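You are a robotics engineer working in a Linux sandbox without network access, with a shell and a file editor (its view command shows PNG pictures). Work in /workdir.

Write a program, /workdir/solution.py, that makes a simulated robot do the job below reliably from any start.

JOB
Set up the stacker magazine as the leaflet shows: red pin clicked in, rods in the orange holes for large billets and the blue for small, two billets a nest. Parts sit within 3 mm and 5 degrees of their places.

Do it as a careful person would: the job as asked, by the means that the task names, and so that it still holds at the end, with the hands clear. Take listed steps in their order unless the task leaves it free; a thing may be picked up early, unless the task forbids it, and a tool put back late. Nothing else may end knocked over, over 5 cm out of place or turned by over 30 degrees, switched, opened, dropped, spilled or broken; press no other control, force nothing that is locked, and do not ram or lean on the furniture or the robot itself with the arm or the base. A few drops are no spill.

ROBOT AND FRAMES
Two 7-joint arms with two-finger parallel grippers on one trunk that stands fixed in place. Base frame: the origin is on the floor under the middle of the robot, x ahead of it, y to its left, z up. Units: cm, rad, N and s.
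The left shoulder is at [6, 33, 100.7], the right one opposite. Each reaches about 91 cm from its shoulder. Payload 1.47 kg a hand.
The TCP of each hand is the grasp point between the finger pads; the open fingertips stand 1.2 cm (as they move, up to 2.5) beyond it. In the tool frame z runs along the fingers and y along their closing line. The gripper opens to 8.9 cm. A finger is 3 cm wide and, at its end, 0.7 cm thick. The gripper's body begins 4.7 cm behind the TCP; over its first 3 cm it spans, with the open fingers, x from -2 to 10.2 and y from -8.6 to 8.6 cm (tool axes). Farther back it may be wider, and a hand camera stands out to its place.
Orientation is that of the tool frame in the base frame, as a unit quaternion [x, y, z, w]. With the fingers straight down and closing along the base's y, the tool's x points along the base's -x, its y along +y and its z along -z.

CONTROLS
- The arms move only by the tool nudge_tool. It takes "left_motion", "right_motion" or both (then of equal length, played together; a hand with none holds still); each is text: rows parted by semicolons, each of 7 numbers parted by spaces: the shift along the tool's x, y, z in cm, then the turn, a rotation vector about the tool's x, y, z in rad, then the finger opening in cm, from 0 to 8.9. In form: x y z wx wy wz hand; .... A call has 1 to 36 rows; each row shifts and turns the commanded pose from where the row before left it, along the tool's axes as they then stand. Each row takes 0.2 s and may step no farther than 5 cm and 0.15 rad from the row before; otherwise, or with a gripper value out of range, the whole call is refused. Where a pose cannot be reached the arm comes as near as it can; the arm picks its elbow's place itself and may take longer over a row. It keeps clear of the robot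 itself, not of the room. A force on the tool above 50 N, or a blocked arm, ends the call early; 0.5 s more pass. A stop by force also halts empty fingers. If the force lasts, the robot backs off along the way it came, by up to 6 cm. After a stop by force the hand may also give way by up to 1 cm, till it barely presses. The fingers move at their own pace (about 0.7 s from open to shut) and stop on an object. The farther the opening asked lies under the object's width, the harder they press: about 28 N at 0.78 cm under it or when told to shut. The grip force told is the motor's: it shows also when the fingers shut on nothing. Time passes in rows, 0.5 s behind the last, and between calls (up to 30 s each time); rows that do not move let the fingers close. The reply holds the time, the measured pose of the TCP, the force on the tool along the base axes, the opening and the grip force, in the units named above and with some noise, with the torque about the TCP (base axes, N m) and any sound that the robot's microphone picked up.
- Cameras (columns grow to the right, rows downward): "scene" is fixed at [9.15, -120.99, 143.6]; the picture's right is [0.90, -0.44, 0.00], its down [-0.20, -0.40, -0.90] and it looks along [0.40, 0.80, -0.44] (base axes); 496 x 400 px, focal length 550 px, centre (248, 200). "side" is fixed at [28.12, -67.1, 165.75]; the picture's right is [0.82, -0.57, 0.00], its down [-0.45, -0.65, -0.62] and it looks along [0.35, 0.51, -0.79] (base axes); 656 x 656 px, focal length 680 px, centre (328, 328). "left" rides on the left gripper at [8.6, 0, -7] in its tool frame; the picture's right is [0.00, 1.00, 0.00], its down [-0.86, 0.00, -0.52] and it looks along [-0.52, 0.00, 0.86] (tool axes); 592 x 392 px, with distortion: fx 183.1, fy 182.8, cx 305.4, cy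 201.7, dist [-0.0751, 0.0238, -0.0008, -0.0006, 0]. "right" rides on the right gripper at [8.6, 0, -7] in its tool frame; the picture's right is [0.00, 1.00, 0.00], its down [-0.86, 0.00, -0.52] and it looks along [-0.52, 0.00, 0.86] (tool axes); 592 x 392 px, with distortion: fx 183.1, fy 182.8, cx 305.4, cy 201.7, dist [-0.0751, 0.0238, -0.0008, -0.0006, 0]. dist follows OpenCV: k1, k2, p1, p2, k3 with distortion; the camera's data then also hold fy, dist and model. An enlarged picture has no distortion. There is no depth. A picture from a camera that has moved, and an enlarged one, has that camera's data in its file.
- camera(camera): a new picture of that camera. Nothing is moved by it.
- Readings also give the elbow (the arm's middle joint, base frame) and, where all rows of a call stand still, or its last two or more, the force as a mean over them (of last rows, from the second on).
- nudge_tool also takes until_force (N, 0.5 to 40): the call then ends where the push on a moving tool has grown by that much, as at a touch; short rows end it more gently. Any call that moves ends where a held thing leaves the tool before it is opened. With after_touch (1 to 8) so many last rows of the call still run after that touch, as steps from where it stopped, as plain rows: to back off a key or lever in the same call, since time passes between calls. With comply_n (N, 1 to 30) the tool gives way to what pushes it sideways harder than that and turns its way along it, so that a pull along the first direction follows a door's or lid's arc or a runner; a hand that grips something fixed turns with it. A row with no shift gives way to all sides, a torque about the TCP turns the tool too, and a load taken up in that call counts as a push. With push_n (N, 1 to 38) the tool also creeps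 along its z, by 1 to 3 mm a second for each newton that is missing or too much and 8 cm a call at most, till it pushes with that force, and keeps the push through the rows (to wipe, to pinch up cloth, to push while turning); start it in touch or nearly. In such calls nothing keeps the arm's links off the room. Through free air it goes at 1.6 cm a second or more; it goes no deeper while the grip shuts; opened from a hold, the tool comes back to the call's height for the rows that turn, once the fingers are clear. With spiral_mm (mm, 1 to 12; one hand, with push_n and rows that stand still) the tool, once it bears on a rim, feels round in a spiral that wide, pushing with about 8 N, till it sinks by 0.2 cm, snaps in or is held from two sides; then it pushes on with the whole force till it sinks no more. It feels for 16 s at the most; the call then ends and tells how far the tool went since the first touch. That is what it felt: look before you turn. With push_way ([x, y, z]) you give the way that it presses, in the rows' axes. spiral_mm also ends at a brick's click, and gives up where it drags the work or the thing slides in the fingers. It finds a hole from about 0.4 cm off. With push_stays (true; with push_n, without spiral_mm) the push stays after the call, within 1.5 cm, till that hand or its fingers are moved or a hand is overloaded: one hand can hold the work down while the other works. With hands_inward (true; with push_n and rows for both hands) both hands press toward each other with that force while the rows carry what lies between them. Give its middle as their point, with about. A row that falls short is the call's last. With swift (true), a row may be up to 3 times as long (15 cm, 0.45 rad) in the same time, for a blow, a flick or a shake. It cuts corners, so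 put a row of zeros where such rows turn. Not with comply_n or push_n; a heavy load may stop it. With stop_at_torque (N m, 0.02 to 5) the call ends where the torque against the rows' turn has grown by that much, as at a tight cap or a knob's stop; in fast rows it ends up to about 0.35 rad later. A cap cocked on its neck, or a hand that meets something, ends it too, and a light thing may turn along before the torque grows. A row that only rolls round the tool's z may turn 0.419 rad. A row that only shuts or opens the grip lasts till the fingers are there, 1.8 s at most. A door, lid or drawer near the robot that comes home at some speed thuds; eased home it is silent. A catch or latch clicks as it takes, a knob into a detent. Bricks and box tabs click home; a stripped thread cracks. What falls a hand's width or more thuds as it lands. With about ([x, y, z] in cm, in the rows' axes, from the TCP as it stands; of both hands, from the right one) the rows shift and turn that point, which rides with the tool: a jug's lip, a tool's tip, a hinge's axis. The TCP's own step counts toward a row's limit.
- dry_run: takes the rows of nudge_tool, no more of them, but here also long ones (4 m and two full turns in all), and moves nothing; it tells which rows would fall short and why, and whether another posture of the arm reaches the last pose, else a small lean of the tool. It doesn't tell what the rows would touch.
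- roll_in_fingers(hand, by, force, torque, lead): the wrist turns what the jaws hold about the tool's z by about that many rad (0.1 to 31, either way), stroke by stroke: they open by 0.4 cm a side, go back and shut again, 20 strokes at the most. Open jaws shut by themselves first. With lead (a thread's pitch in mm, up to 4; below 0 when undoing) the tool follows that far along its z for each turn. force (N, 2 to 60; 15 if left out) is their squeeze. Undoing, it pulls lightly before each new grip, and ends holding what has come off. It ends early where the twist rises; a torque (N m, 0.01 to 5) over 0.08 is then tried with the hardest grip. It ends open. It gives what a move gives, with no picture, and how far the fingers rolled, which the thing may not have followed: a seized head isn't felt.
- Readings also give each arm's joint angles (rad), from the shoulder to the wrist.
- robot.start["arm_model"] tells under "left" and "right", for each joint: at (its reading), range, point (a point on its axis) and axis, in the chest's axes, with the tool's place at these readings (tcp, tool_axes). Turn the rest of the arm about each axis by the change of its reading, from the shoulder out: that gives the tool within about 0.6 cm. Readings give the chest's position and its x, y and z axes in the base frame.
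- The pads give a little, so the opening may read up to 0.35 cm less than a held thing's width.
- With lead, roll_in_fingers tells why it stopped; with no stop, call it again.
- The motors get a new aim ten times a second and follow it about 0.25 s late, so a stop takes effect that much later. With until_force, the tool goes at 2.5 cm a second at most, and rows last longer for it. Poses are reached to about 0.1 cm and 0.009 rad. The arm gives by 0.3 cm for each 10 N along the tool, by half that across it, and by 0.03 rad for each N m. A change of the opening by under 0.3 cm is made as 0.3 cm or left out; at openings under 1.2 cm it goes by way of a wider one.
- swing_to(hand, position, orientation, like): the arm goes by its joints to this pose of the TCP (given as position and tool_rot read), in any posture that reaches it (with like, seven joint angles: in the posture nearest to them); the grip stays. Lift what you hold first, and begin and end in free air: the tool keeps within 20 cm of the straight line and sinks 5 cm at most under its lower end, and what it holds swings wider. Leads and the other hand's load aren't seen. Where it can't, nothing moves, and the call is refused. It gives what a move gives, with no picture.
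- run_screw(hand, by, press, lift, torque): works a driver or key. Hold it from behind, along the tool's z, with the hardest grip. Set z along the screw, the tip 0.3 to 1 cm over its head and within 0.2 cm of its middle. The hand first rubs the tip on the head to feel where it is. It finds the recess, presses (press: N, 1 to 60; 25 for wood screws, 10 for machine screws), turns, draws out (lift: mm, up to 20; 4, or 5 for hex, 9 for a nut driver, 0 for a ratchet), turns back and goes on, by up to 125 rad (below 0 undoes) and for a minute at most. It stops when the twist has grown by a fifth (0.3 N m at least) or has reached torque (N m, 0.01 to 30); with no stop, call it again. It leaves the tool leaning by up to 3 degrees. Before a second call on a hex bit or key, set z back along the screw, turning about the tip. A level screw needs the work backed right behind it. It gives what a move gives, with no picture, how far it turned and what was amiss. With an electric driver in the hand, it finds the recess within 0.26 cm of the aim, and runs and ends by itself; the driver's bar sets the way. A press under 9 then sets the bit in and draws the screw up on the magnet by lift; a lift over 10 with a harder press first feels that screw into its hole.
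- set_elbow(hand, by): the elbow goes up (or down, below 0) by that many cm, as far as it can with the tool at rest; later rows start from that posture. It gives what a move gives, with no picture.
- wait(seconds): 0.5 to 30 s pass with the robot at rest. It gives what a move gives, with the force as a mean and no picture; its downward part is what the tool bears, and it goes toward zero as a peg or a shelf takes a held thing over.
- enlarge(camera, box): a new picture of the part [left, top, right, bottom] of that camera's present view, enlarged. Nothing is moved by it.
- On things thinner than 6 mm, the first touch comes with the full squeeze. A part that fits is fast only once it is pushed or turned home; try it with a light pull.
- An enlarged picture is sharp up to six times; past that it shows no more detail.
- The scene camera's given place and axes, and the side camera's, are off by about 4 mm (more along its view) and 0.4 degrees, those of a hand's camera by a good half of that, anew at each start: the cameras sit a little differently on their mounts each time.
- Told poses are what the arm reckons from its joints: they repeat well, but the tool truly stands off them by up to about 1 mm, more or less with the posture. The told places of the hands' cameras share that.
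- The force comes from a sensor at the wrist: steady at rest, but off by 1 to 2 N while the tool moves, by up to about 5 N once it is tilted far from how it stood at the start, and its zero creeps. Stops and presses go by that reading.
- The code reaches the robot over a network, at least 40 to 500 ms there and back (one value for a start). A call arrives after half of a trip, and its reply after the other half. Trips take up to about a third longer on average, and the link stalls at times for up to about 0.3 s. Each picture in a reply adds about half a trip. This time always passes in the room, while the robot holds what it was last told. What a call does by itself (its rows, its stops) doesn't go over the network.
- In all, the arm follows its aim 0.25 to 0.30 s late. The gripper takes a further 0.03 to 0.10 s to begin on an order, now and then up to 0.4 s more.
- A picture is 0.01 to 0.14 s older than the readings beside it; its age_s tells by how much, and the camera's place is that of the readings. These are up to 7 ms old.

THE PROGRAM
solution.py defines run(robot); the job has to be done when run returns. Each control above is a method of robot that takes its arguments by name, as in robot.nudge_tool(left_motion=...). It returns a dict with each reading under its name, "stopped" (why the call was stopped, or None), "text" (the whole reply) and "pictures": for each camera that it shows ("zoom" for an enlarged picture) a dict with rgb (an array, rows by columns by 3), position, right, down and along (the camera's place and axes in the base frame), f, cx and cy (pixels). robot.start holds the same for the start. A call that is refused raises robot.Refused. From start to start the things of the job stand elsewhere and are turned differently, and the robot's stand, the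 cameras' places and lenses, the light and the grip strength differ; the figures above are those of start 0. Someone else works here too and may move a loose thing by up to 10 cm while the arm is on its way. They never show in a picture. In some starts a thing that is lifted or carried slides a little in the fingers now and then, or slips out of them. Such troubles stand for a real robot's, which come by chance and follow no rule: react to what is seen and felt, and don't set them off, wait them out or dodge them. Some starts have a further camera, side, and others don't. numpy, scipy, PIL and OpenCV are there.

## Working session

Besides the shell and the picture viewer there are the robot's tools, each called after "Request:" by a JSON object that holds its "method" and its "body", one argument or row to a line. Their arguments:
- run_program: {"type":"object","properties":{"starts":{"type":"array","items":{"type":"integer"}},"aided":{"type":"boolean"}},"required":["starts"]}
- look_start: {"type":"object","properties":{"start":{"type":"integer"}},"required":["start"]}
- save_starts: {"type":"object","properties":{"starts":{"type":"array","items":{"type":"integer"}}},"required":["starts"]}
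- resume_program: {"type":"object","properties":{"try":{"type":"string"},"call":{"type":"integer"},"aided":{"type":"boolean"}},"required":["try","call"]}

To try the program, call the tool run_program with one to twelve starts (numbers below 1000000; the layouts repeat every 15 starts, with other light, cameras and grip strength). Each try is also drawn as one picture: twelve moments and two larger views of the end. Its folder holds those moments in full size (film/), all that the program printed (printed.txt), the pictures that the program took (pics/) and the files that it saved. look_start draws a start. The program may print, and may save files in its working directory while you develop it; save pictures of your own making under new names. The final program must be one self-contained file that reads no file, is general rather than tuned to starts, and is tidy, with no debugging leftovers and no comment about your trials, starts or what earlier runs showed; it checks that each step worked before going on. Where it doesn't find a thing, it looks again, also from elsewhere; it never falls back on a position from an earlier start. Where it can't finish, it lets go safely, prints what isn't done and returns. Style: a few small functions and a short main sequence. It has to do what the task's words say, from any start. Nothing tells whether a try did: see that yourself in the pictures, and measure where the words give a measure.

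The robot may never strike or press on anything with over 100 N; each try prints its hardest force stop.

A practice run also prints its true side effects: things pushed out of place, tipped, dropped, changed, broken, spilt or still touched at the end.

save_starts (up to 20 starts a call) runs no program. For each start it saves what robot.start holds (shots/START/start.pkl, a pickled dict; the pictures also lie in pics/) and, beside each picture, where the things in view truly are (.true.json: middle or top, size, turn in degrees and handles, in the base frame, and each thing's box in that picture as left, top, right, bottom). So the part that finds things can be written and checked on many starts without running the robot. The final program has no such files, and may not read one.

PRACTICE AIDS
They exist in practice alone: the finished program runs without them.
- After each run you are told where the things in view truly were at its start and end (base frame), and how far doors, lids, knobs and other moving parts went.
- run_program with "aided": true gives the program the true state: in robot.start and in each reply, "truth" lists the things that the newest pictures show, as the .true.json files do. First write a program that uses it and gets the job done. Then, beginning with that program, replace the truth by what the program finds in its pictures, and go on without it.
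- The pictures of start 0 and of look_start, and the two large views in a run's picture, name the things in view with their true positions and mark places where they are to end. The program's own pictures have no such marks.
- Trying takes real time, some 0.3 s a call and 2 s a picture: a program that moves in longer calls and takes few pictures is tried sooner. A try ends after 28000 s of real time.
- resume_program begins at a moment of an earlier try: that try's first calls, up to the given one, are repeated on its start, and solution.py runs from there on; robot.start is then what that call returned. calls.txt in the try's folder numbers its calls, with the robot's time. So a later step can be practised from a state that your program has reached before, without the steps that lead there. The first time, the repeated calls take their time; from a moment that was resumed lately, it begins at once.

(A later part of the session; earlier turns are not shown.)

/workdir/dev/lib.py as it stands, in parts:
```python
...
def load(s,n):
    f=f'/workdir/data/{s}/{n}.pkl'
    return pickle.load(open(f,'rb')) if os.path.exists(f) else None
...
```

Request:
{"method": "run_program", "body": {
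  "starts": [400,401,402,403,404,405,406,407,408,409,410,411]
}}

```text
start 400: the program ran to its end; ended at 905 s after 553 calls; force stops 0; side effects: none; picture: runs/035_start400/film.png
truly, at the start (base frame, cm): guide rod middle [63.1, 28.6, 78.9], turned -90.0 degrees; guide rod middle [63.1, 24.0, 78.9], turned -90.0 degrees; guide rod middle [63.1, 19.4, 78.9], turned -90.0 degrees; guide rod middle [67.7, 28.6, 78.9], turned -90.0 degrees; guide rod middle [67.7, 24.0, 78.9], turned -90.0 degrees; guide rod middle [67.7, 19.4, 78.9], turned -90.0 degrees; guide rod middle [72.3, 28.6, 78.9], turned -90.0 degrees; guide rod middle [72.3, 24.0, 78.9], turned -90.0 degrees; guide rod middle [72.3, 19.4, 78.9], turned -90.0 degrees; guide rod middle [76.9, 28.6, 78.9], turned -90.0 degrees; guide rod middle [76.9, 24.0, 78.9], turned -90.0 degrees; guide rod middle [76.9, 19.4, 78.9], turned -90.0 degrees; large billet middle [56.6, -20.0, 76.0], turned -178.0 degrees; small billet middle [76.1, -52.7, 76.0], turned 62.0 degrees; large billet middle [83.9, -41.2, 76.0], turned 2.0 degrees; large billet middle [61.9, -56.4, 76.0], turned 105.0 degrees
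truly, at the end (base frame, cm): guide rod middle [73.8, -10.3, 79.7], turned -89.0 degrees; guide rod middle [75.3, -20.0, 79.7], turned -121.0 degrees; guide rod middle [72.0, -23.3, 79.7], turned -114.0 degrees; guide rod middle [70.2, -6.8, 79.7], turned -82.0 degrees; guide rod middle [72.0, -16.7, 79.7], turned -91.0 degrees; guide rod middle [68.7, -20.0, 79.7], turned -112.0 degrees; guide rod middle [72.0, -0.4, 79.7], turned -113.0 degrees; guide rod middle [73.8, -6.8, 79.7], turned -111.0 degrees; guide rod middle [70.2, -10.3, 79.7], turned -89.0 degrees; guide rod middle [75.3, 2.9, 79.7], turned -105.0 degrees; guide rod middle [72.0, 6.3, 79.7], turned -102.0 degrees; guide rod middle [68.7, 3.0, 79.7], turned -103.0 degrees; large billet middle [72.0, 2.9, 83.2], turned -147.0 degrees; small billet middle [72.0, -8.6, 79.2], turned 79.0 degrees; large billet middle [71.9, -20.1, 83.2], turned 56.0 degrees; large billet middle [71.8, 2.9, 79.2], turned 167.0 degrees

start 401: the program ran to its end; ended at 867 s after 516 calls; force stops 0; side effects: none; picture: runs/035_start401/film.png
truly, at the start (base frame, cm): guide rod middle [63.1, 28.6, 78.9], turned -90.0 degrees; guide rod middle [63.1, 24.0, 78.9], turned -90.0 degrees; guide rod middle [63.1, 19.4, 78.9], turned -90.0 degrees; guide rod middle [67.7, 28.6, 78.9], turned -90.0 degrees; guide rod middle [67.7, 24.0, 78.9], turned -90.0 degrees; guide rod middle [67.7, 19.4, 78.9], turned -90.0 degrees; guide rod middle [72.3, 28.6, 78.9], turned -90.0 degrees; guide rod middle [72.3, 24.0, 78.9], turned -90.0 degrees; guide rod middle [72.3, 19.4, 78.9], turned -90.0 degrees; guide rod middle [76.9, 28.6, 78.9], turned -90.0 degrees; guide rod middle [76.9, 24.0,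 78.9], turned -90.0 degrees; guide rod middle [76.9, 19.4, 78.9], turned -90.0 degrees; large billet middle [72.1, -35.2, 76.0], turned 87.0 degrees; small billet middle [58.6, -44.5, 76.0], turned 9.0 degrees; large billet middle [61.2, -52.8, 76.0], turned 70.0 degrees; large billet middle [84.6, -54.4, 76.0], turned -79.0 degrees
truly, at the end (base frame, cm): guide rod middle [73.8, -10.3, 79.7], turned -90.0 degrees; guide rod middle [72.0, -16.7, 79.7], turned -120.0 degrees; guide rod middle [75.3, -20.0, 79.7], turned -128.0 degrees; guide rod middle [70.2, -6.7, 79.7], turned -79.0 degrees; guide rod middle [72.0, -23.4, 79.7], turned -112.0 degrees; guide rod middle [68.7, -20.0, 79.7], turned -113.0 degrees; guide rod middle [72.0, -0.3, 79.7], turned -112.0 degrees; guide rod middle [73.8, -6.8, 79.7], turned -113.0 degrees; guide rod middle [70.2, -10.3, 79.7], turned -82.0 degrees; guide rod middle [75.3, 2.9, 79.7], turned -105.0 degrees; guide rod middle [72.0, 6.3, 79.7], turned -105.0 degrees; guide rod middle [68.7, 3.0, 79.7], turned -105.0 degrees; large billet middle [71.8, 2.9, 79.2], turned 138.0 degrees; small billet middle [72.0, -8.4, 83.2], turned 25.0 degrees; large billet middle [72.0, -20.1, 79.2], turned 139.0 degrees; large billet middle [72.0, -20.1, 83.2], turned -17.0 degrees
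Looking again: a large billet has been moved

start 402: the program ran to its end; ended at 852 s after 551 calls; force stops 0; side effects: none; picture: runs/035_start402/film.png
truly, at the start (base frame, cm): guide rod middle [63.1, 38.6, 78.9], turned -90.0 degrees; guide rod middle [63.1, 34.0, 78.9], turned -90.0 degrees; guide rod middle [63.1, 29.4, 78.9], turned -90.0 degrees; guide rod middle [67.7, 38.6, 78.9], turned -90.0 degrees; guide rod middle [67.7, 34.0, 78.9], turned -90.0 degrees; guide rod middle [67.7, 29.4, 78.9], turned -90.0 degrees; guide rod middle [72.3, 38.6, 78.9], turned -90.0 degrees; guide rod middle [72.3, 34.0, 78.9], turned -90.0 degrees; guide rod middle [72.3, 29.4, 78.9], turned -90.0 degrees; guide rod middle [76.9, 38.6, 78.9], turned -90.0 degrees; guide rod middle [76.9, 34.0, 78.9], turned -90.0 degrees; guide rod middle [76.9, 29.4, 78.9], turned -90.0 degrees; large billet middle [74.4, -36.6, 76.0], turned -109.0 degrees; small billet middle [88.6, -27.0, 76.0], turned -49.0 degrees; large billet middle [86.2, -3.5, 76.0], turned 138.0 degrees; large billet middle [49.5, -30.3, 76.0], turned 94.0 degrees
truly, at the end (base frame, cm): guide rod middle [70.2, 3.2, 79.7], turned -83.0 degrees; guide rod middle [72.0, -13.4, 79.7], turned -120.0 degrees; guide rod middle [68.6, -10.0, 79.7], turned -127.0 degrees; guide rod middle [73.8, 3.3, 79.7], turned -104.0 degrees; guide rod middle [75.3, -10.0, 79.7], turned -112.0 degrees; guide rod middle [72.0, -6.7, 79.7], turned -120.0 degrees; guide rod middle [72.0, 16.3, 79.7], turned -102.0 degrees; guide rod middle [73.8, -0.3, 79.7], turned -80.0 degrees; guide rod middle [70.2, -0.3, 79.7], turned -86.0 degrees; guide rod middle [75.3, 13.0, 79.7], turned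 -109.0 degrees; guide rod middle [72.0, 9.6, 79.7], turned -103.0 degrees; guide rod middle [68.7, 13.0, 79.7], turned -103.0 degrees; large billet middle [72.0, 12.9, 83.2], turned -63.0 degrees; small billet middle [72.0, 1.5, 83.2], turned -58.0 degrees; large billet middle [71.9, -10.1, 83.2], turned 168.0 degrees; large billet middle [72.0, -10.1, 79.2], turned 100.0 degrees
Looking again: a rod was lost in lifting
Looking again: a rod was lost in lifting

start 403: the program ran to its end; ended at 949 s after 525 calls; force stops 0; side effects: none; picture: runs/035_start403/film.png
truly, at the start (base frame, cm): guide rod middle [63.1, 23.6, 78.9], turned -90.0 degrees; guide rod middle [63.1, 19.0, 78.9], turned -90.0 degrees; guide rod middle [63.1, 14.4, 78.9], turned -90.0 degrees; guide rod middle [67.7, 23.6, 78.9], turned -90.0 degrees; guide rod middle [67.7, 19.0, 78.9], turned -90.0 degrees; guide rod middle [67.7, 14.4, 78.9], turned -90.0 degrees; guide rod middle [72.3, 23.6, 78.9], turned -90.0 degrees; guide rod middle [72.3, 19.0, 78.9], turned -90.0 degrees; guide rod middle [72.3, 14.4, 78.9], turned -90.0 degrees; guide rod middle [76.9, 23.6, 78.9], turned -90.0 degrees; guide rod middle [76.9, 19.0, 78.9], turned -90.0 degrees; guide rod middle [76.9, 14.4, 78.9], turned -90.0 degrees; large billet middle [84.3, -42.8, 76.0], turned -78.0 degrees; small billet middle [56.2, -21.8, 76.0], turned 51.0 degrees; large billet middle [56.2, -40.1, 76.0], turned 173.0 degrees; large billet middle [71.7, -42.8, 76.0], turned 121.0 degrees
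truly, at the end (base frame, cm): guide rod middle [72.0, -21.7, 79.7], turned -123.0 degrees; guide rod middle [72.0, -28.4, 79.7], turned -121.0 degrees; guide rod middle [75.3, -25.0, 79.7], turned -142.0 degrees; guide rod middle [70.2, -11.7, 79.7], turned -97.0 degrees; guide rod middle [68.7, -25.0, 79.7], turned -120.0 degrees; guide rod middle [73.8, -15.3, 79.7], turned -30.0 degrees; guide rod middle [72.0, -5.3, 79.7], turned -112.0 degrees; guide rod middle [73.8, -11.7, 79.7], turned -112.0 degrees; guide rod middle [70.2, -15.3, 79.7], turned -83.0 degrees; guide rod middle [75.3, -2.0, 79.7], turned -113.0 degrees; guide rod middle [72.0, 1.3, 79.7], turned -105.0 degrees; guide rod middle [68.7, -2.0, 79.7], turned -105.0 degrees; large billet middle [71.8, -25.1, 79.2], turned -32.0 degrees; small billet middle [72.0, -13.5, 83.2], turned 32.0 degrees; large billet middle [72.0, -2.1, 79.2], turned -134.0 degrees; large billet middle [71.9, -2.0, 83.2], turned 172.0 degrees

start 404: the program ran to its end; ended at 870 s after 484 calls; force stops 0; side effects: none; picture: runs/035_start404/film.png
truly, at the start (base frame, cm): guide rod middle [63.1, 33.6, 78.9], turned -90.0 degrees; guide rod middle [63.1, 29.0, 78.9], turned -90.0 degrees; guide rod middle [63.1, 24.4, 78.9], turned -90.0 degrees; guide rod middle [67.7, 33.6, 78.9], turned -90.0 degrees; guide rod middle [67.7, 29.0, 78.9], turned -90.0 degrees; guide rod middle [67.7, 24.4, 78.9], turned -90.0 degrees; guide rod middle [72.3, 33.6, 78.9], turned -90.0 degrees; guide rod middle [72.3, 29.0, 78.9], turned -90.0 degrees; guide rod middle [72.3, 24.4, 78.9], turned -90.0 degrees; guide rod middle [76.9, 33.6, 78.9], turned -90.0 degrees; guide rod middle [76.9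, 29.0, 78.9], turned -90.0 degrees; guide rod middle [76.9, 24.4, 78.9], turned -90.0 degrees; large billet middle [61.4, -28.6, 76.0], turned 88.0 degrees; small billet middle [53.0, -35.5, 76.0], turned 5.0 degrees; large billet middle [67.5, -38.2, 76.0], turned -89.0 degrees; large billet middle [71.3, -47.5, 76.0], turned 111.0 degrees
truly, at the end (base frame, cm): guide rod middle [70.2, -5.3, 79.7], turned -82.0 degrees; guide rod middle [75.3, -15.0, 79.7], turned -123.0 degrees; guide rod middle [72.0, -18.4, 79.7], turned -123.0 degrees; guide rod middle [73.8, -5.3, 79.7], turned -90.0 degrees; guide rod middle [72.0, -11.7, 79.7], turned -119.0 degrees; guide rod middle [68.7, -15.0, 79.7], turned -120.0 degrees; guide rod middle [72.0, 4.6, 79.7], turned -105.0 degrees; guide rod middle [73.8, -1.8, 79.7], turned -112.0 degrees; guide rod middle [70.2, -1.7, 79.7], turned -83.0 degrees; guide rod middle [75.3, 8.0, 79.7], turned -105.0 degrees; guide rod middle [72.0, 11.3, 79.7], turned -101.0 degrees; guide rod middle [68.7, 8.0, 79.7], turned -103.0 degrees; large billet middle [71.9, -15.0, 83.2], turned 125.0 degrees; small billet middle [72.0, -3.5, 83.2], turned 10.0 degrees; large billet middle [72.0, 8.0, 83.2], turned -36.0 degrees; large billet middle [72.0, 7.9, 79.2], turned 166.0 degrees

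start 405: the program ran to its end; ended at 793 s after 513 calls; force stops 0; side effects: none; picture: runs/035_start405/film.png
truly, at the start (base frame, cm): guide rod middle [63.1, 28.6, 78.9], turned -90.0 degrees; guide rod middle [63.1, 24.0, 78.9], turned -90.0 degrees; guide rod middle [63.1, 19.4, 78.9], turned -90.0 degrees; guide rod middle [67.7, 28.6, 78.9], turned -90.0 degrees; guide rod middle [67.7, 24.0, 78.9], turned -90.0 degrees; guide rod middle [67.7, 19.4, 78.9], turned -90.0 degrees; guide rod middle [72.3, 28.6, 78.9], turned -90.0 degrees; guide rod middle [72.3, 24.0, 78.9], turned -90.0 degrees; guide rod middle [72.3, 19.4, 78.9], turned -90.0 degrees; guide rod middle [76.9, 28.6, 78.9], turned -90.0 degrees; guide rod middle [76.9, 24.0, 78.9], turned -90.0 degrees; guide rod middle [76.9, 19.4, 78.9], turned -90.0 degrees; large billet middle [67.5, -35.6, 76.0], turned -75.0 degrees; small billet middle [64.2, -55.1, 76.0], turned -129.0 degrees; large billet middle [84.5, -39.7, 76.0], turned -73.0 degrees; large billet middle [54.8, -40.1, 76.0], turned 82.0 degrees
truly, at the end (base frame, cm): guide rod middle [73.8, -10.3, 79.7], turned -90.0 degrees; guide rod middle [75.3, -20.0, 79.7], turned -110.0 degrees; guide rod middle [72.0, -23.4, 79.7], turned -114.0 degrees; guide rod middle [70.2, -6.7, 79.7], turned -82.0 degrees; guide rod middle [72.0, -16.7, 79.7], turned -92.0 degrees; guide rod middle [68.7, -20.0, 79.7], turned -111.0 degrees; guide rod middle [72.0, -0.3, 79.7], turned -112.0 degrees; guide rod middle [73.8, -6.7, 79.7], turned -113.0 degrees; guide rod middle [70.2, -10.3, 79.7], turned -79.0 degrees; guide rod middle [75.3, 3.0, 79.7], turned -105.0 degrees; guide rod middle [72.0, 6.3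, 79.7], turned -98.0 degrees; guide rod middle [68.7, 3.0, 79.7], turned -105.0 degrees; large billet middle [72.2, -20.0, 79.2], turned -33.0 degrees; small billet middle [72.2, -8.5, 79.2], turned -98.0 degrees; large billet middle [71.9, -20.0, 83.2], turned -21.0 degrees; large billet middle [71.9, 3.1, 79.2], turned 138.0 degrees

start 406: the program ran to its end; ended at 1002 s after 558 calls; force stops 0; side effects: none; picture: runs/035_start406/film.png
truly, at the start (base frame, cm): guide rod middle [63.1, 28.6, 78.9], turned -90.0 degrees; guide rod middle [63.1, 24.0, 78.9], turned -90.0 degrees; guide rod middle [63.1, 19.4, 78.9], turned -90.0 degrees; guide rod middle [67.7, 28.6, 78.9], turned -90.0 degrees; guide rod middle [67.7, 24.0, 78.9], turned -90.0 degrees; guide rod middle [67.7, 19.4, 78.9], turned -90.0 degrees; guide rod middle [72.3, 28.6, 78.9], turned -90.0 degrees; guide rod middle [72.3, 24.0, 78.9], turned -90.0 degrees; guide rod middle [72.3, 19.4, 78.9], turned -90.0 degrees; guide rod middle [76.9, 28.6, 78.9], turned -90.0 degrees; guide rod middle [76.9, 24.0, 78.9], turned -90.0 degrees; guide rod middle [76.9, 19.4, 78.9], turned -90.0 degrees; large billet middle [83.4, -45.8, 76.0], turned 48.0 degrees; small billet middle [72.1, -52.2, 76.0], turned 49.0 degrees; large billet middle [55.2, -19.1, 76.0], turned -25.0 degrees; large billet middle [69.0, -42.0, 76.0], turned -150.0 degrees
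truly, at the end (base frame, cm): guide rod middle [73.8, -10.3, 79.7], turned -90.0 degrees; guide rod middle [75.3, -20.0, 79.7], turned -120.0 degrees; guide rod middle [72.0, -23.4, 79.7], turned -122.0 degrees; guide rod middle [70.2, -6.8, 79.7], turned -82.0 degrees; guide rod middle [72.0, -16.7, 79.7], turned -92.0 degrees; guide rod middle [68.7, -20.0, 79.7], turned -112.0 degrees; guide rod middle [72.0, -0.4, 79.7], turned -113.0 degrees; guide rod middle [73.8, -6.8, 79.7], turned -113.0 degrees; guide rod middle [70.2, -10.3, 79.7], turned -90.0 degrees; guide rod middle [75.3, 2.9, 79.7], turned -105.0 degrees; guide rod middle [72.0, 6.3, 79.7], turned -103.0 degrees; guide rod middle [68.7, 3.0, 79.7], turned -103.0 degrees; large billet middle [72.0, 2.8, 83.2], turned 102.0 degrees; small billet middle [72.0, -8.4, 79.2], turned 60.0 degrees; large billet middle [72.2, -20.0, 79.2], turned 13.0 degrees; large billet middle [71.9, 2.9, 79.2], turned -99.0 degrees

start 407: the program ran to its end; ended at 1081 s after 578 calls; force stops 0; side effects: none; picture: runs/035_start407/film.png
truly, at the start (base frame, cm): guide rod middle [63.1, 33.6, 78.9], turned -90.0 degrees; guide rod middle [63.1, 29.0, 78.9], turned -90.0 degrees; guide rod middle [63.1, 24.4, 78.9], turned -90.0 degrees; guide rod middle [67.7, 33.6, 78.9], turned -90.0 degrees; guide rod middle [67.7, 29.0, 78.9], turned -90.0 degrees; guide rod middle [67.7, 24.4, 78.9], turned -90.0 degrees; guide rod middle [72.3, 33.6, 78.9], turned -90.0 degrees; guide rod middle [72.3, 29.0, 78.9], turned -90.0 degrees; guide rod middle [72.3, 24.4, 78.9], turned -90.0 degrees; guide rod middle [76.9, 33.6, 78.9], turned -90.0 degrees; guide rod middle [76.9, 29.0,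 78.9], turned -90.0 degrees; guide rod middle [76.9, 24.4, 78.9], turned -90.0 degrees; large billet middle [55.2, -16.5, 76.0], turned 19.0 degrees; small billet middle [81.3, -24.1, 76.0], turned -168.0 degrees; large billet middle [83.8, -10.9, 76.0], turned 143.0 degrees; large billet middle [69.1, -46.4, 76.0], turned -138.0 degrees
truly, at the end (base frame, cm): guide rod middle [75.3, -15.0, 79.7], turned -120.0 degrees; guide rod middle [72.0, -11.7, 79.7], turned -118.0 degrees; guide rod middle [72.0, -18.3, 79.7], turned -119.0 degrees; guide rod middle [73.8, -5.3, 79.7], turned -89.0 degrees; guide rod middle [70.2, -5.3, 79.7], turned -82.0 degrees; guide rod middle [68.7, -15.0, 79.7], turned -120.0 degrees; guide rod middle [72.0, 4.6, 79.7], turned -104.0 degrees; guide rod middle [73.8, -1.7, 79.7], turned -113.0 degrees; guide rod middle [70.2, -1.8, 79.7], turned -80.0 degrees; guide rod middle [75.4, 8.0, 79.7], turned -105.0 degrees; guide rod middle [72.0, 11.3, 79.7], turned -101.0 degrees; guide rod middle [68.7, 8.0, 79.7], turned -101.0 degrees; large billet middle [72.0, -15.1, 79.2], turned 19.0 degrees; small billet middle [72.0, -3.6, 83.2], turned -147.0 degrees; large billet middle [72.0, -15.0, 83.2], turned -171.0 degrees; large billet middle [72.0, 7.9, 79.2], turned -79.0 degrees

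start 408: the program ran to its end; ended at 869 s after 557 calls; force stops 0; side effects: none; picture: runs/035_start408/film.png
truly, at the start (base frame, cm): guide rod middle [63.1, 28.6, 78.9], turned -90.0 degrees; guide rod middle [63.1, 24.0, 78.9], turned -90.0 degrees; guide rod middle [63.1, 19.4, 78.9], turned -90.0 degrees; guide rod middle [67.7, 28.6, 78.9], turned -90.0 degrees; guide rod middle [67.7, 24.0, 78.9], turned -90.0 degrees; guide rod middle [67.7, 19.4, 78.9], turned -90.0 degrees; guide rod middle [72.3, 28.6, 78.9], turned -90.0 degrees; guide rod middle [72.3, 24.0, 78.9], turned -90.0 degrees; guide rod middle [72.3, 19.4, 78.9], turned -90.0 degrees; guide rod middle [76.9, 28.6, 78.9], turned -90.0 degrees; guide rod middle [76.9, 24.0, 78.9], turned -90.0 degrees; guide rod middle [76.9, 19.4, 78.9], turned -90.0 degrees; large billet middle [54.8, -42.2, 76.0], turned -126.0 degrees; small billet middle [83.9, -43.2, 76.0], turned -121.0 degrees; large billet middle [55.9, -25.5, 76.0], turned 178.0 degrees; large billet middle [68.6, -56.2, 76.0], turned 156.0 degrees
truly, at the end (base frame, cm): guide rod middle [75.3, -20.0, 79.7], turned -121.0 degrees; guide rod middle [72.0, -16.7, 79.7], turned -120.0 degrees; guide rod middle [72.0, -23.4, 79.7], turned -120.0 degrees; guide rod middle [73.8, -6.7, 79.7], turned -113.0 degrees; guide rod middle [70.2, -10.3, 79.7], turned -89.0 degrees; guide rod middle [68.7, -20.0, 79.7], turned -112.0 degrees; guide rod middle [72.0, -0.3, 79.7], turned -112.0 degrees; guide rod middle [73.8, -10.3, 79.7], turned -90.0 degrees; guide rod middle [70.1, -6.7, 79.7], turned -79.0 degrees; guide rod middle [75.3, 3.0, 79.7], turned -105.0 degrees; guide rod middle [72.0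, 6.3, 79.7], turned -105.0 degrees; guide rod middle [68.7, 3.0, 79.7], turned -105.0 degrees; large billet middle [71.9, -20.0, 83.2], turned -77.0 degrees; small billet middle [72.0, -8.5, 83.2], turned -116.0 degrees; large billet middle [72.2, -20.0, 79.2], turned -143.0 degrees; large billet middle [72.0, 3.0, 83.2], turned -137.0 degrees
Looking again: a pin has been moved
Looking again: a rod was lost in lifting

start 409: the program ran to its end; ended at 772 s after 478 calls; force stops 0; side effects: none; picture: runs/035_start409/film.png
truly, at the start (base frame, cm): guide rod middle [63.1, 28.6, 78.9], turned -90.0 degrees; guide rod middle [63.1, 24.0, 78.9], turned -90.0 degrees; guide rod middle [63.1, 19.4, 78.9], turned -90.0 degrees; guide rod middle [67.7, 28.6, 78.9], turned -90.0 degrees; guide rod middle [67.7, 24.0, 78.9], turned -90.0 degrees; guide rod middle [67.7, 19.4, 78.9], turned -90.0 degrees; guide rod middle [72.3, 28.6, 78.9], turned -90.0 degrees; guide rod middle [72.3, 24.0, 78.9], turned -90.0 degrees; guide rod middle [72.3, 19.4, 78.9], turned -90.0 degrees; guide rod middle [76.9, 28.6, 78.9], turned -90.0 degrees; guide rod middle [76.9, 24.0, 78.9], turned -90.0 degrees; guide rod middle [76.9, 19.4, 78.9], turned -90.0 degrees; large billet middle [66.4, -34.3, 76.0], turned 16.0 degrees; small billet middle [78.3, -42.3, 76.0], turned -99.0 degrees; large billet middle [55.7, -25.0, 76.0], turned -178.0 degrees; large billet middle [60.0, -42.1, 76.0], turned 174.0 degrees
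truly, at the end (base frame, cm): guide rod middle [73.8, -10.3, 79.7], turned -90.0 degrees; guide rod middle [72.0, -16.7, 79.7], turned -120.0 degrees; guide rod middle [75.3, -20.0, 79.7], turned -128.0 degrees; guide rod middle [70.2, -6.8, 79.7], turned -82.0 degrees; guide rod middle [68.7, -20.0, 79.7], turned -120.0 degrees; guide rod middle [72.0, -23.4, 79.7], turned -142.0 degrees; guide rod middle [72.0, -0.4, 79.7], turned -113.0 degrees; guide rod middle [73.8, -6.8, 79.7], turned -112.0 degrees; guide rod middle [70.2, -10.3, 79.7], turned -90.0 degrees; guide rod middle [75.3, 2.9, 79.7], turned -105.0 degrees; guide rod middle [72.0, 6.3, 79.7], turned -101.0 degrees; guide rod middle [68.7, 3.0, 79.7], turned -102.0 degrees; large billet middle [72.1, 3.0, 79.2], turned 54.0 degrees; small billet middle [71.9, -8.6, 79.2], turned -93.0 degrees; large billet middle [71.8, -20.0, 79.2], turned -145.0 degrees; large billet middle [71.9, 2.9, 83.2], turned -134.0 degrees

start 410: the program ran to its end; ended at 878 s after 484 calls; force stops 0; side effects: none; picture: runs/035_start410/film.png
truly, at the start (base frame, cm): guide rod middle [63.1, 33.6, 78.9], turned -90.0 degrees; guide rod middle [63.1, 29.0, 78.9], turned -90.0 degrees; guide rod middle [63.1, 24.4, 78.9], turned -90.0 degrees; guide rod middle [67.7, 33.6, 78.9], turned -90.0 degrees; guide rod middle [67.7, 29.0, 78.9], turned -90.0 degrees; guide rod middle [67.7, 24.4, 78.9], turned -90.0 degrees; guide rod middle [72.3, 33.6, 78.9], turned -90.0 degrees; guide rod middle [72.3, 29.0, 78.9], turned -90.0 degrees; guide rod middle [72.3, 24.4, 78.9], turned -90.0 degrees; guide rod middle [76.9, 33.6, 78.9], turned -90.0 degrees; guide rod middle [76.9, 29.0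, 78.9], turned -90.0 degrees; guide rod middle [76.9, 24.4, 78.9], turned -90.0 degrees; large billet middle [69.2, -43.9, 76.0], turned -52.0 degrees; small billet middle [58.2, -37.0, 76.0], turned -14.0 degrees; large billet middle [58.7, -18.6, 76.0], turned -57.0 degrees; large billet middle [84.1, -29.2, 76.0], turned -123.0 degrees
truly, at the end (base frame, cm): guide rod middle [70.2, -5.3, 79.7], turned -82.0 degrees; guide rod middle [75.3, -15.1, 79.7], turned -120.0 degrees; guide rod middle [72.0, -18.4, 79.7], turned -120.0 degrees; guide rod middle [73.8, -1.8, 79.7], turned -113.0 degrees; guide rod middle [72.0, -11.7, 79.7], turned -120.0 degrees; guide rod middle [68.7, -15.0, 79.7], turned -120.0 degrees; guide rod middle [72.0, 4.6, 79.7], turned -103.0 degrees; guide rod middle [73.8, -5.3, 79.7], turned -90.0 degrees; guide rod middle [70.2, -1.8, 79.7], turned -83.0 degrees; guide rod middle [75.3, 8.0, 79.7], turned -105.0 degrees; guide rod middle [72.0, 11.3, 79.7], turned -100.0 degrees; guide rod middle [68.7, 8.0, 79.7], turned -101.0 degrees; large billet middle [71.9, -15.0, 79.2], turned 1.0 degrees; small billet middle [72.0, -3.6, 83.2], turned -10.0 degrees; large billet middle [71.9, 8.0, 79.2], turned -33.0 degrees; large billet middle [71.9, 8.0, 83.2], turned -79.0 degrees

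start 411: the program ran to its end; ended at 1244 s after 610 calls; force stops 0; side effects: none; picture: runs/035_start411/film.png
truly, at the start (base frame, cm): guide rod middle [63.1, 33.6, 78.9], turned -90.0 degrees; guide rod middle [63.1, 29.0, 78.9], turned -90.0 degrees; guide rod middle [63.1, 24.4, 78.9], turned -90.0 degrees; guide rod middle [67.7, 33.6, 78.9], turned -90.0 degrees; guide rod middle [67.7, 29.0, 78.9], turned -90.0 degrees; guide rod middle [67.7, 24.4, 78.9], turned -90.0 degrees; guide rod middle [72.3, 33.6, 78.9], turned -90.0 degrees; guide rod middle [72.3, 29.0, 78.9], turned -90.0 degrees; guide rod middle [72.3, 24.4, 78.9], turned -90.0 degrees; guide rod middle [76.9, 33.6, 78.9], turned -90.0 degrees; guide rod middle [76.9, 29.0, 78.9], turned -90.0 degrees; guide rod middle [76.9, 24.4, 78.9], turned -90.0 degrees; large billet middle [58.0, -39.0, 76.0], turned -158.0 degrees; small billet middle [70.0, -52.6, 76.0], turned 138.0 degrees; large billet middle [77.0, -39.4, 76.0], turned 51.0 degrees; large billet middle [58.1, -54.2, 76.0], turned 42.0 degrees
truly, at the end (base frame, cm): guide rod middle [70.2, -5.3, 79.7], turned -81.0 degrees; guide rod middle [75.3, -15.1, 79.7], turned -120.0 degrees; guide rod middle [72.0, -18.3, 79.7], turned -120.0 degrees; guide rod middle [73.8, -5.3, 79.7], turned -86.0 degrees; guide rod middle [72.0, -11.7, 79.7], turned -119.0 degrees; guide rod middle [68.7, -15.0, 79.7], turned -120.0 degrees; guide rod middle [72.0, 4.6, 79.7], turned -103.0 degrees; guide rod middle [73.8, -1.7, 79.7], turned -113.0 degrees; guide rod middle [70.2, -1.8, 79.7], turned -80.0 degrees; guide rod middle [75.3, 8.0, 79.7], turned -101.0 degrees; guide rod middle [72.0, 11.3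, 79.7], turned -100.0 degrees; guide rod middle [68.6, 8.0, 79.7], turned -101.0 degrees; large billet middle [71.8, 7.9, 79.2], turned -102.0 degrees; small billet middle [72.0, -3.6, 79.2], turned 149.0 degrees; large billet middle [71.7, 8.1, 83.2], turned 101.0 degrees; large billet middle [71.8, -15.0, 79.2], turned 101.0 degrees
Looking again: a rod was lost in lifting
Looking again: a large billet has been moved
Looking again: a small billet was lost in lifting
Looking again: no small billet is in reach
Looking again: no small billet is in reach
Looking again: no small billet is in reach
Looking again: no small billet is in reach
Looking again: no small billet is in reach
Not done: still to go in: 1 x small billet, 1 x large billet
```

```bash
cd /workdir; ls runs/035_start411/film runs/035_start411/pics | tr '\n' ' ' | cut -c1-2500; grep -n "" runs/035_start411/calls.txt | sed -n 500,560p | awk '{printf "%s %s %s; ", $1,$2,$4}'
```

```text
runs/035_start411/film: 00_0s.png 01_38s.png 02_93s.png 03_132s.png 04_189s.png 05_264s.png 06_411s.png 07_566s.png 08_703s.png 09_822s.png 10_1086s.png 11_1244s.png  runs/035_start411/pics: 000_left.json 000_left.png 000_right.json 000_right.png 000_scene.json 000_scene.png 000_side.json 000_side.png 005_zoom.json 005_zoom.png 010_zoom.json 010_zoom.png 014_zoom.json 014_zoom.png 018_zoom.json 018_zoom.png 022_zoom.json 022_zoom.png 028_zoom.json 028_zoom.png 032_zoom.json 032_zoom.png 036_zoom.json 036_zoom.png 040_zoom.json 040_zoom.png 042_zoom.json 042_zoom.png 047_zoom.json 047_zoom.png 050_zoom.json 050_zoom.png 055_zoom.json 055_zoom.png 063_zoom.json 063_zoom.png 070_zoom.json 070_zoom.png 076_zoom.json 076_zoom.png 079_zoom.json 079_zoom.png 089_zoom.json 089_zoom.png 114_zoom.json 114_zoom.png 116_zoom.json 116_zoom.png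 123_zoom.json 123_zoom.png 130_zoom.json 130_zoom.png 134_zoom.json 134_zoom.png 136_zoom.json 136_zoom.png 143_zoom.json 143_zoom.png 150_zoom.json 150_zoom.png 153_zoom.json 153_zoom.png 155_zoom.json 155_zoom.png 162_zoom.json 162_zoom.png 169_zoom.json 169_zoom.png 172_zoom.json 172_zoom.png 176_zoom.json 176_zoom.png 182_zoom.json 182_zoom.png 184_zoom.json 184_zoom.png 189_zoom.json 189_zoom.png 191_zoom.json 191_zoom.png 193_zoom.json 193_zoom.png 195_zoom.json 195_zoom.png 199_zoom.json 199_zoom.png 201_zoom.json 201_zoom.png 203_zoom.json 203_zoom.png 206_zoom.json 206_zoom.png 212_zoom.json 212_zoom.png 219_zoom.json 219_zoom.png 222_zoom.json 222_zoom.png 224_zoom.json 224_zoom.png 231_zoom.json 231_zoom.png 237_zoom.json 237_zoom.png 242_zoom.json 242_zoom.png 244_zoom.json 244_zoom.png 251_zoom.json 251_zoom.png 258_zoom.json 258_zoom.png 261_zoom.json 261_zoom.png 265_zoom.json 265_zoom.png 271_zoom.json 271_zoom.png 278_zoom.json 278_zoom.png 282_zoom.json 282_zoom.png 284_zoom.json 284_zoom.png 291_zoom.json 291_zoom.png 298_zoom.json 298_zoom.png 302_zoom.json 302_zoom.png 304_zoom.json 304_zoom.png 312_zoom.json 312_zoom.png 318_zoom.json 318_zoom.png 323_zoom.json 323_zoom.png 325_zoom.json 325_zoom.png 332_zoom.json 332_zoom.png 339_zoom.json 339_zoom.png 344_zoom.json 344_zoom.png 346_zoom.json 346_zoom.png 353_zoom.json 353_zoom.png 360_zoom.json 360_zoom.png 364_zoom.json 364_zoom.png 366_zoom.json 366_zoom.png 374_zoom.json 374_zoom.png 380_zoom.json 380_zoom.png 387_zoom.json 387_zoom.png 390_zoom.json 390_zoom.png 396_zoom.json 396_zoom.png 398_zoom.json 398_zoom.png 403_zoom.json 403_zoom.png 405_zoom.j
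500:500 939.4 swing_to; 501:501 941.8 swing_to; 502:502 943.4 swing_to; 503:503 943.8 enlarge; 504:504 946.8 swing_to; 505:505 947.1 enlarge; 506:506 951.2 swing_to; 507:507 951.6 enlarge; 508:508 953.5 swing_to; 509:509 954.0 enlarge; 510:510 956.1 swing_to; 511:511 958.3 swing_to; 512:512 958.7 enlarge; 513:513 960.7 swing_to; 514:514 961.0 enlarge; 515:515 967.0 swing_to; 516:516 967.3 enlarge; 517:517 969.0 swing_to; 518:518 969.4 enlarge; 519:519 972.5 swing_to; 520:520 974.6 swing_to; 521:521 974.9 enlarge; 522:522 977.6 swing_to; 523:523 978.0 enlarge; 524:524 1009.9 swing_to; 525:525 1010.4 enlarge; 526:526 1012.5 swing_to; 527:527 1012.8 enlarge; 528:528 1016.0 swing_to; 529:529 1017.6 swing_to; 530:530 1019.3 swing_to; 531:531 1019.7 enlarge; 532:532 1021.9 swing_to; 533:533 1022.4 enlarge; 534:534 1025.7 swing_to; 535:535 1026.0 enlarge; 536:536 1028.1 swing_to; 537:537 1028.5 enlarge; 538:538 1030.8 swing_to; 539:539 1033.7 swing_to; 540:540 1034.0 enlarge; 541:541 1036.8 swing_to; 542:542 1037.1 enlarge; 543:543 1041.8 swing_to; 544:544 1042.1 enlarge; 545:545 1043.8 swing_to; 546:546 1044.2 enlarge; 547:547 1046.4 swing_to; 548:548 1048.1 swing_to; 549:549 1050.5 swing_to; 550:550 1050.9 enlarge; 551:551 1053.4 swing_to; 552:552 1053.8 enlarge; 553:553 1086.5 swing_to; 554:554 1086.8 enlarge; 555:555 1088.9 swing_to; 556:556 1089.4 enlarge; 557:557 1092.4 swing_to; 558:558 1094.8 swing_to; 559:559 1096.4 swing_to; 560:560 1096.7 enlarge; 
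```

View /workdir/runs/035_start411/film.png

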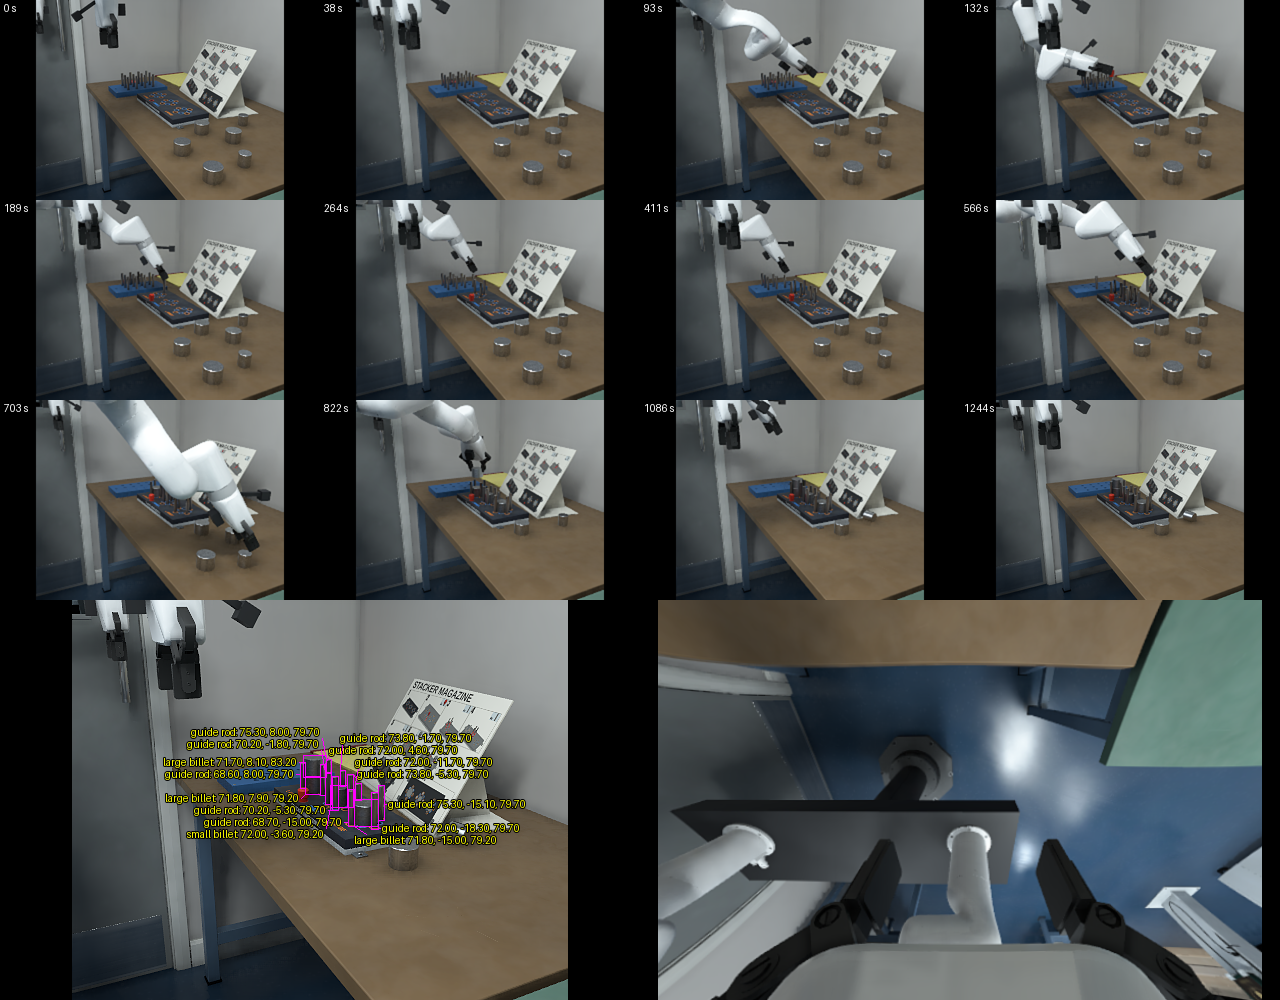

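```bash
cd /workdir; ls runs/035_start411/pics | grep png | tr '\n' ' ' | sed 's/_zoom.png//g' | cut -c400-; sed -n 470,500p runs/035_start411/calls.txt | tr '\n' ';'; cat runs/035_start411/pics/505_zoom.json 2>/dev/null | head -c 700; cat dev/sheet.py
```

```text
28 431 438 443 447 449 457 462 466 478 484 490 492 494 501 507 511 513 521 523 527 530 532 534 537 539 541 543 547 549 552 554 558 560 562 564 567 569 571 573 576 578 581 583 587 589 591 593 596 598 600 602 606 608 611 613 617 619 621 623 626 628 630 632 635 637 640 642 646 648 650 652 655 657 659 661 665 667 
470 856.5 s enlarge;471 859.5 s swing_to;472 862.0 s swing_to;473 863.6 s swing_to;474 863.9 s enlarge;475 866.9 s swing_to;476 867.2 s enlarge;477 871.5 s swing_to;478 871.9 s enlarge;479 874.6 s swing_to;480 875.0 s enlarge;481 877.4 s swing_to;482 880.3 s swing_to;483 880.7 s enlarge;484 883.5 s swing_to;485 883.8 s enlarge;486 889.4 s swing_to;487 889.7 s enlarge;488 891.4 s swing_to;489 891.8 s enlarge;490 894.1 s swing_to;491 896.6 s swing_to;492 898.2 s swing_to;493 898.6 s enlarge;494 901.1 s swing_to;495 901.5 s enlarge;496 933.4 s swing_to;497 933.8 s enlarge;498 935.9 s swing_to;499 936.3 s enlarge;500 939.4 s swing_to;import sys, cv2, numpy as np, glob
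def sheet(files, out, cols=3, scale=1.0):
    ims=[]
    for f in files:
        im=cv2.imread(f) if isinstance(f,str) else f
        if im is None: continue
        if isinstance(f,str):
            im=im.copy(); cv2.putText(im, '/'.join(f.split('/')[-2:])[-22:], (4,14), 0, .5, (255,255,0),1)
        ims.append(cv2.resize(im,None,fx=scale,fy=scale,interpolation=cv2.INTER_AREA))
    h=max(i.shape[0] for i in ims); w=max(i.shape[1] for i in ims)
    rows=-(-len(ims)//cols); S=np.zeros((rows*h,cols*w,3),np.uint8)
    for k,i in enumerate(ims): S[k//cols*h:k//cols*h+i.shape[0], k%cols*w:k%cols*w+i.shape[1]]=i
    cv2.imwrite(out,S)
if __name__=='__main__':
    sheet(sys.argv[4:], sys.argv[1], int(sys.argv[2]), float(sys.argv[3]))
```

```bash
cd /workdir; P=runs/035_start411/pics; python dev/sheet.py tmp/o.png 3 0.75 $P/511_zoom.png $P/513_zoom.png $P/521_zoom.png $P/523_zoom.png $P/530_zoom.png $P/532_zoom.png $P/541_zoom.png $P/543_zoom.png $P/549_zoom.png; python -c "
import json
for n in (511,513,521,523,530,532,541,543,549): print(n,json.load(open('$P/%d_zoom.json'%n))['position'])"
```

```text
511 [88.45, -30.78, 102.16]
513 [88.46, -30.64, 93.47]
521 [65.85, -17.51, 117.09]
523 [69.94, -43.48, 117.09]
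530 [69.96, 36.43, 117.07]
532 [58.07, 20.66, 117.06]
541 [72.96, -23.53, 117.02]
543 [73.96, -37.47, 117.1]
549 [73.99, 30.37, 117.09]
```

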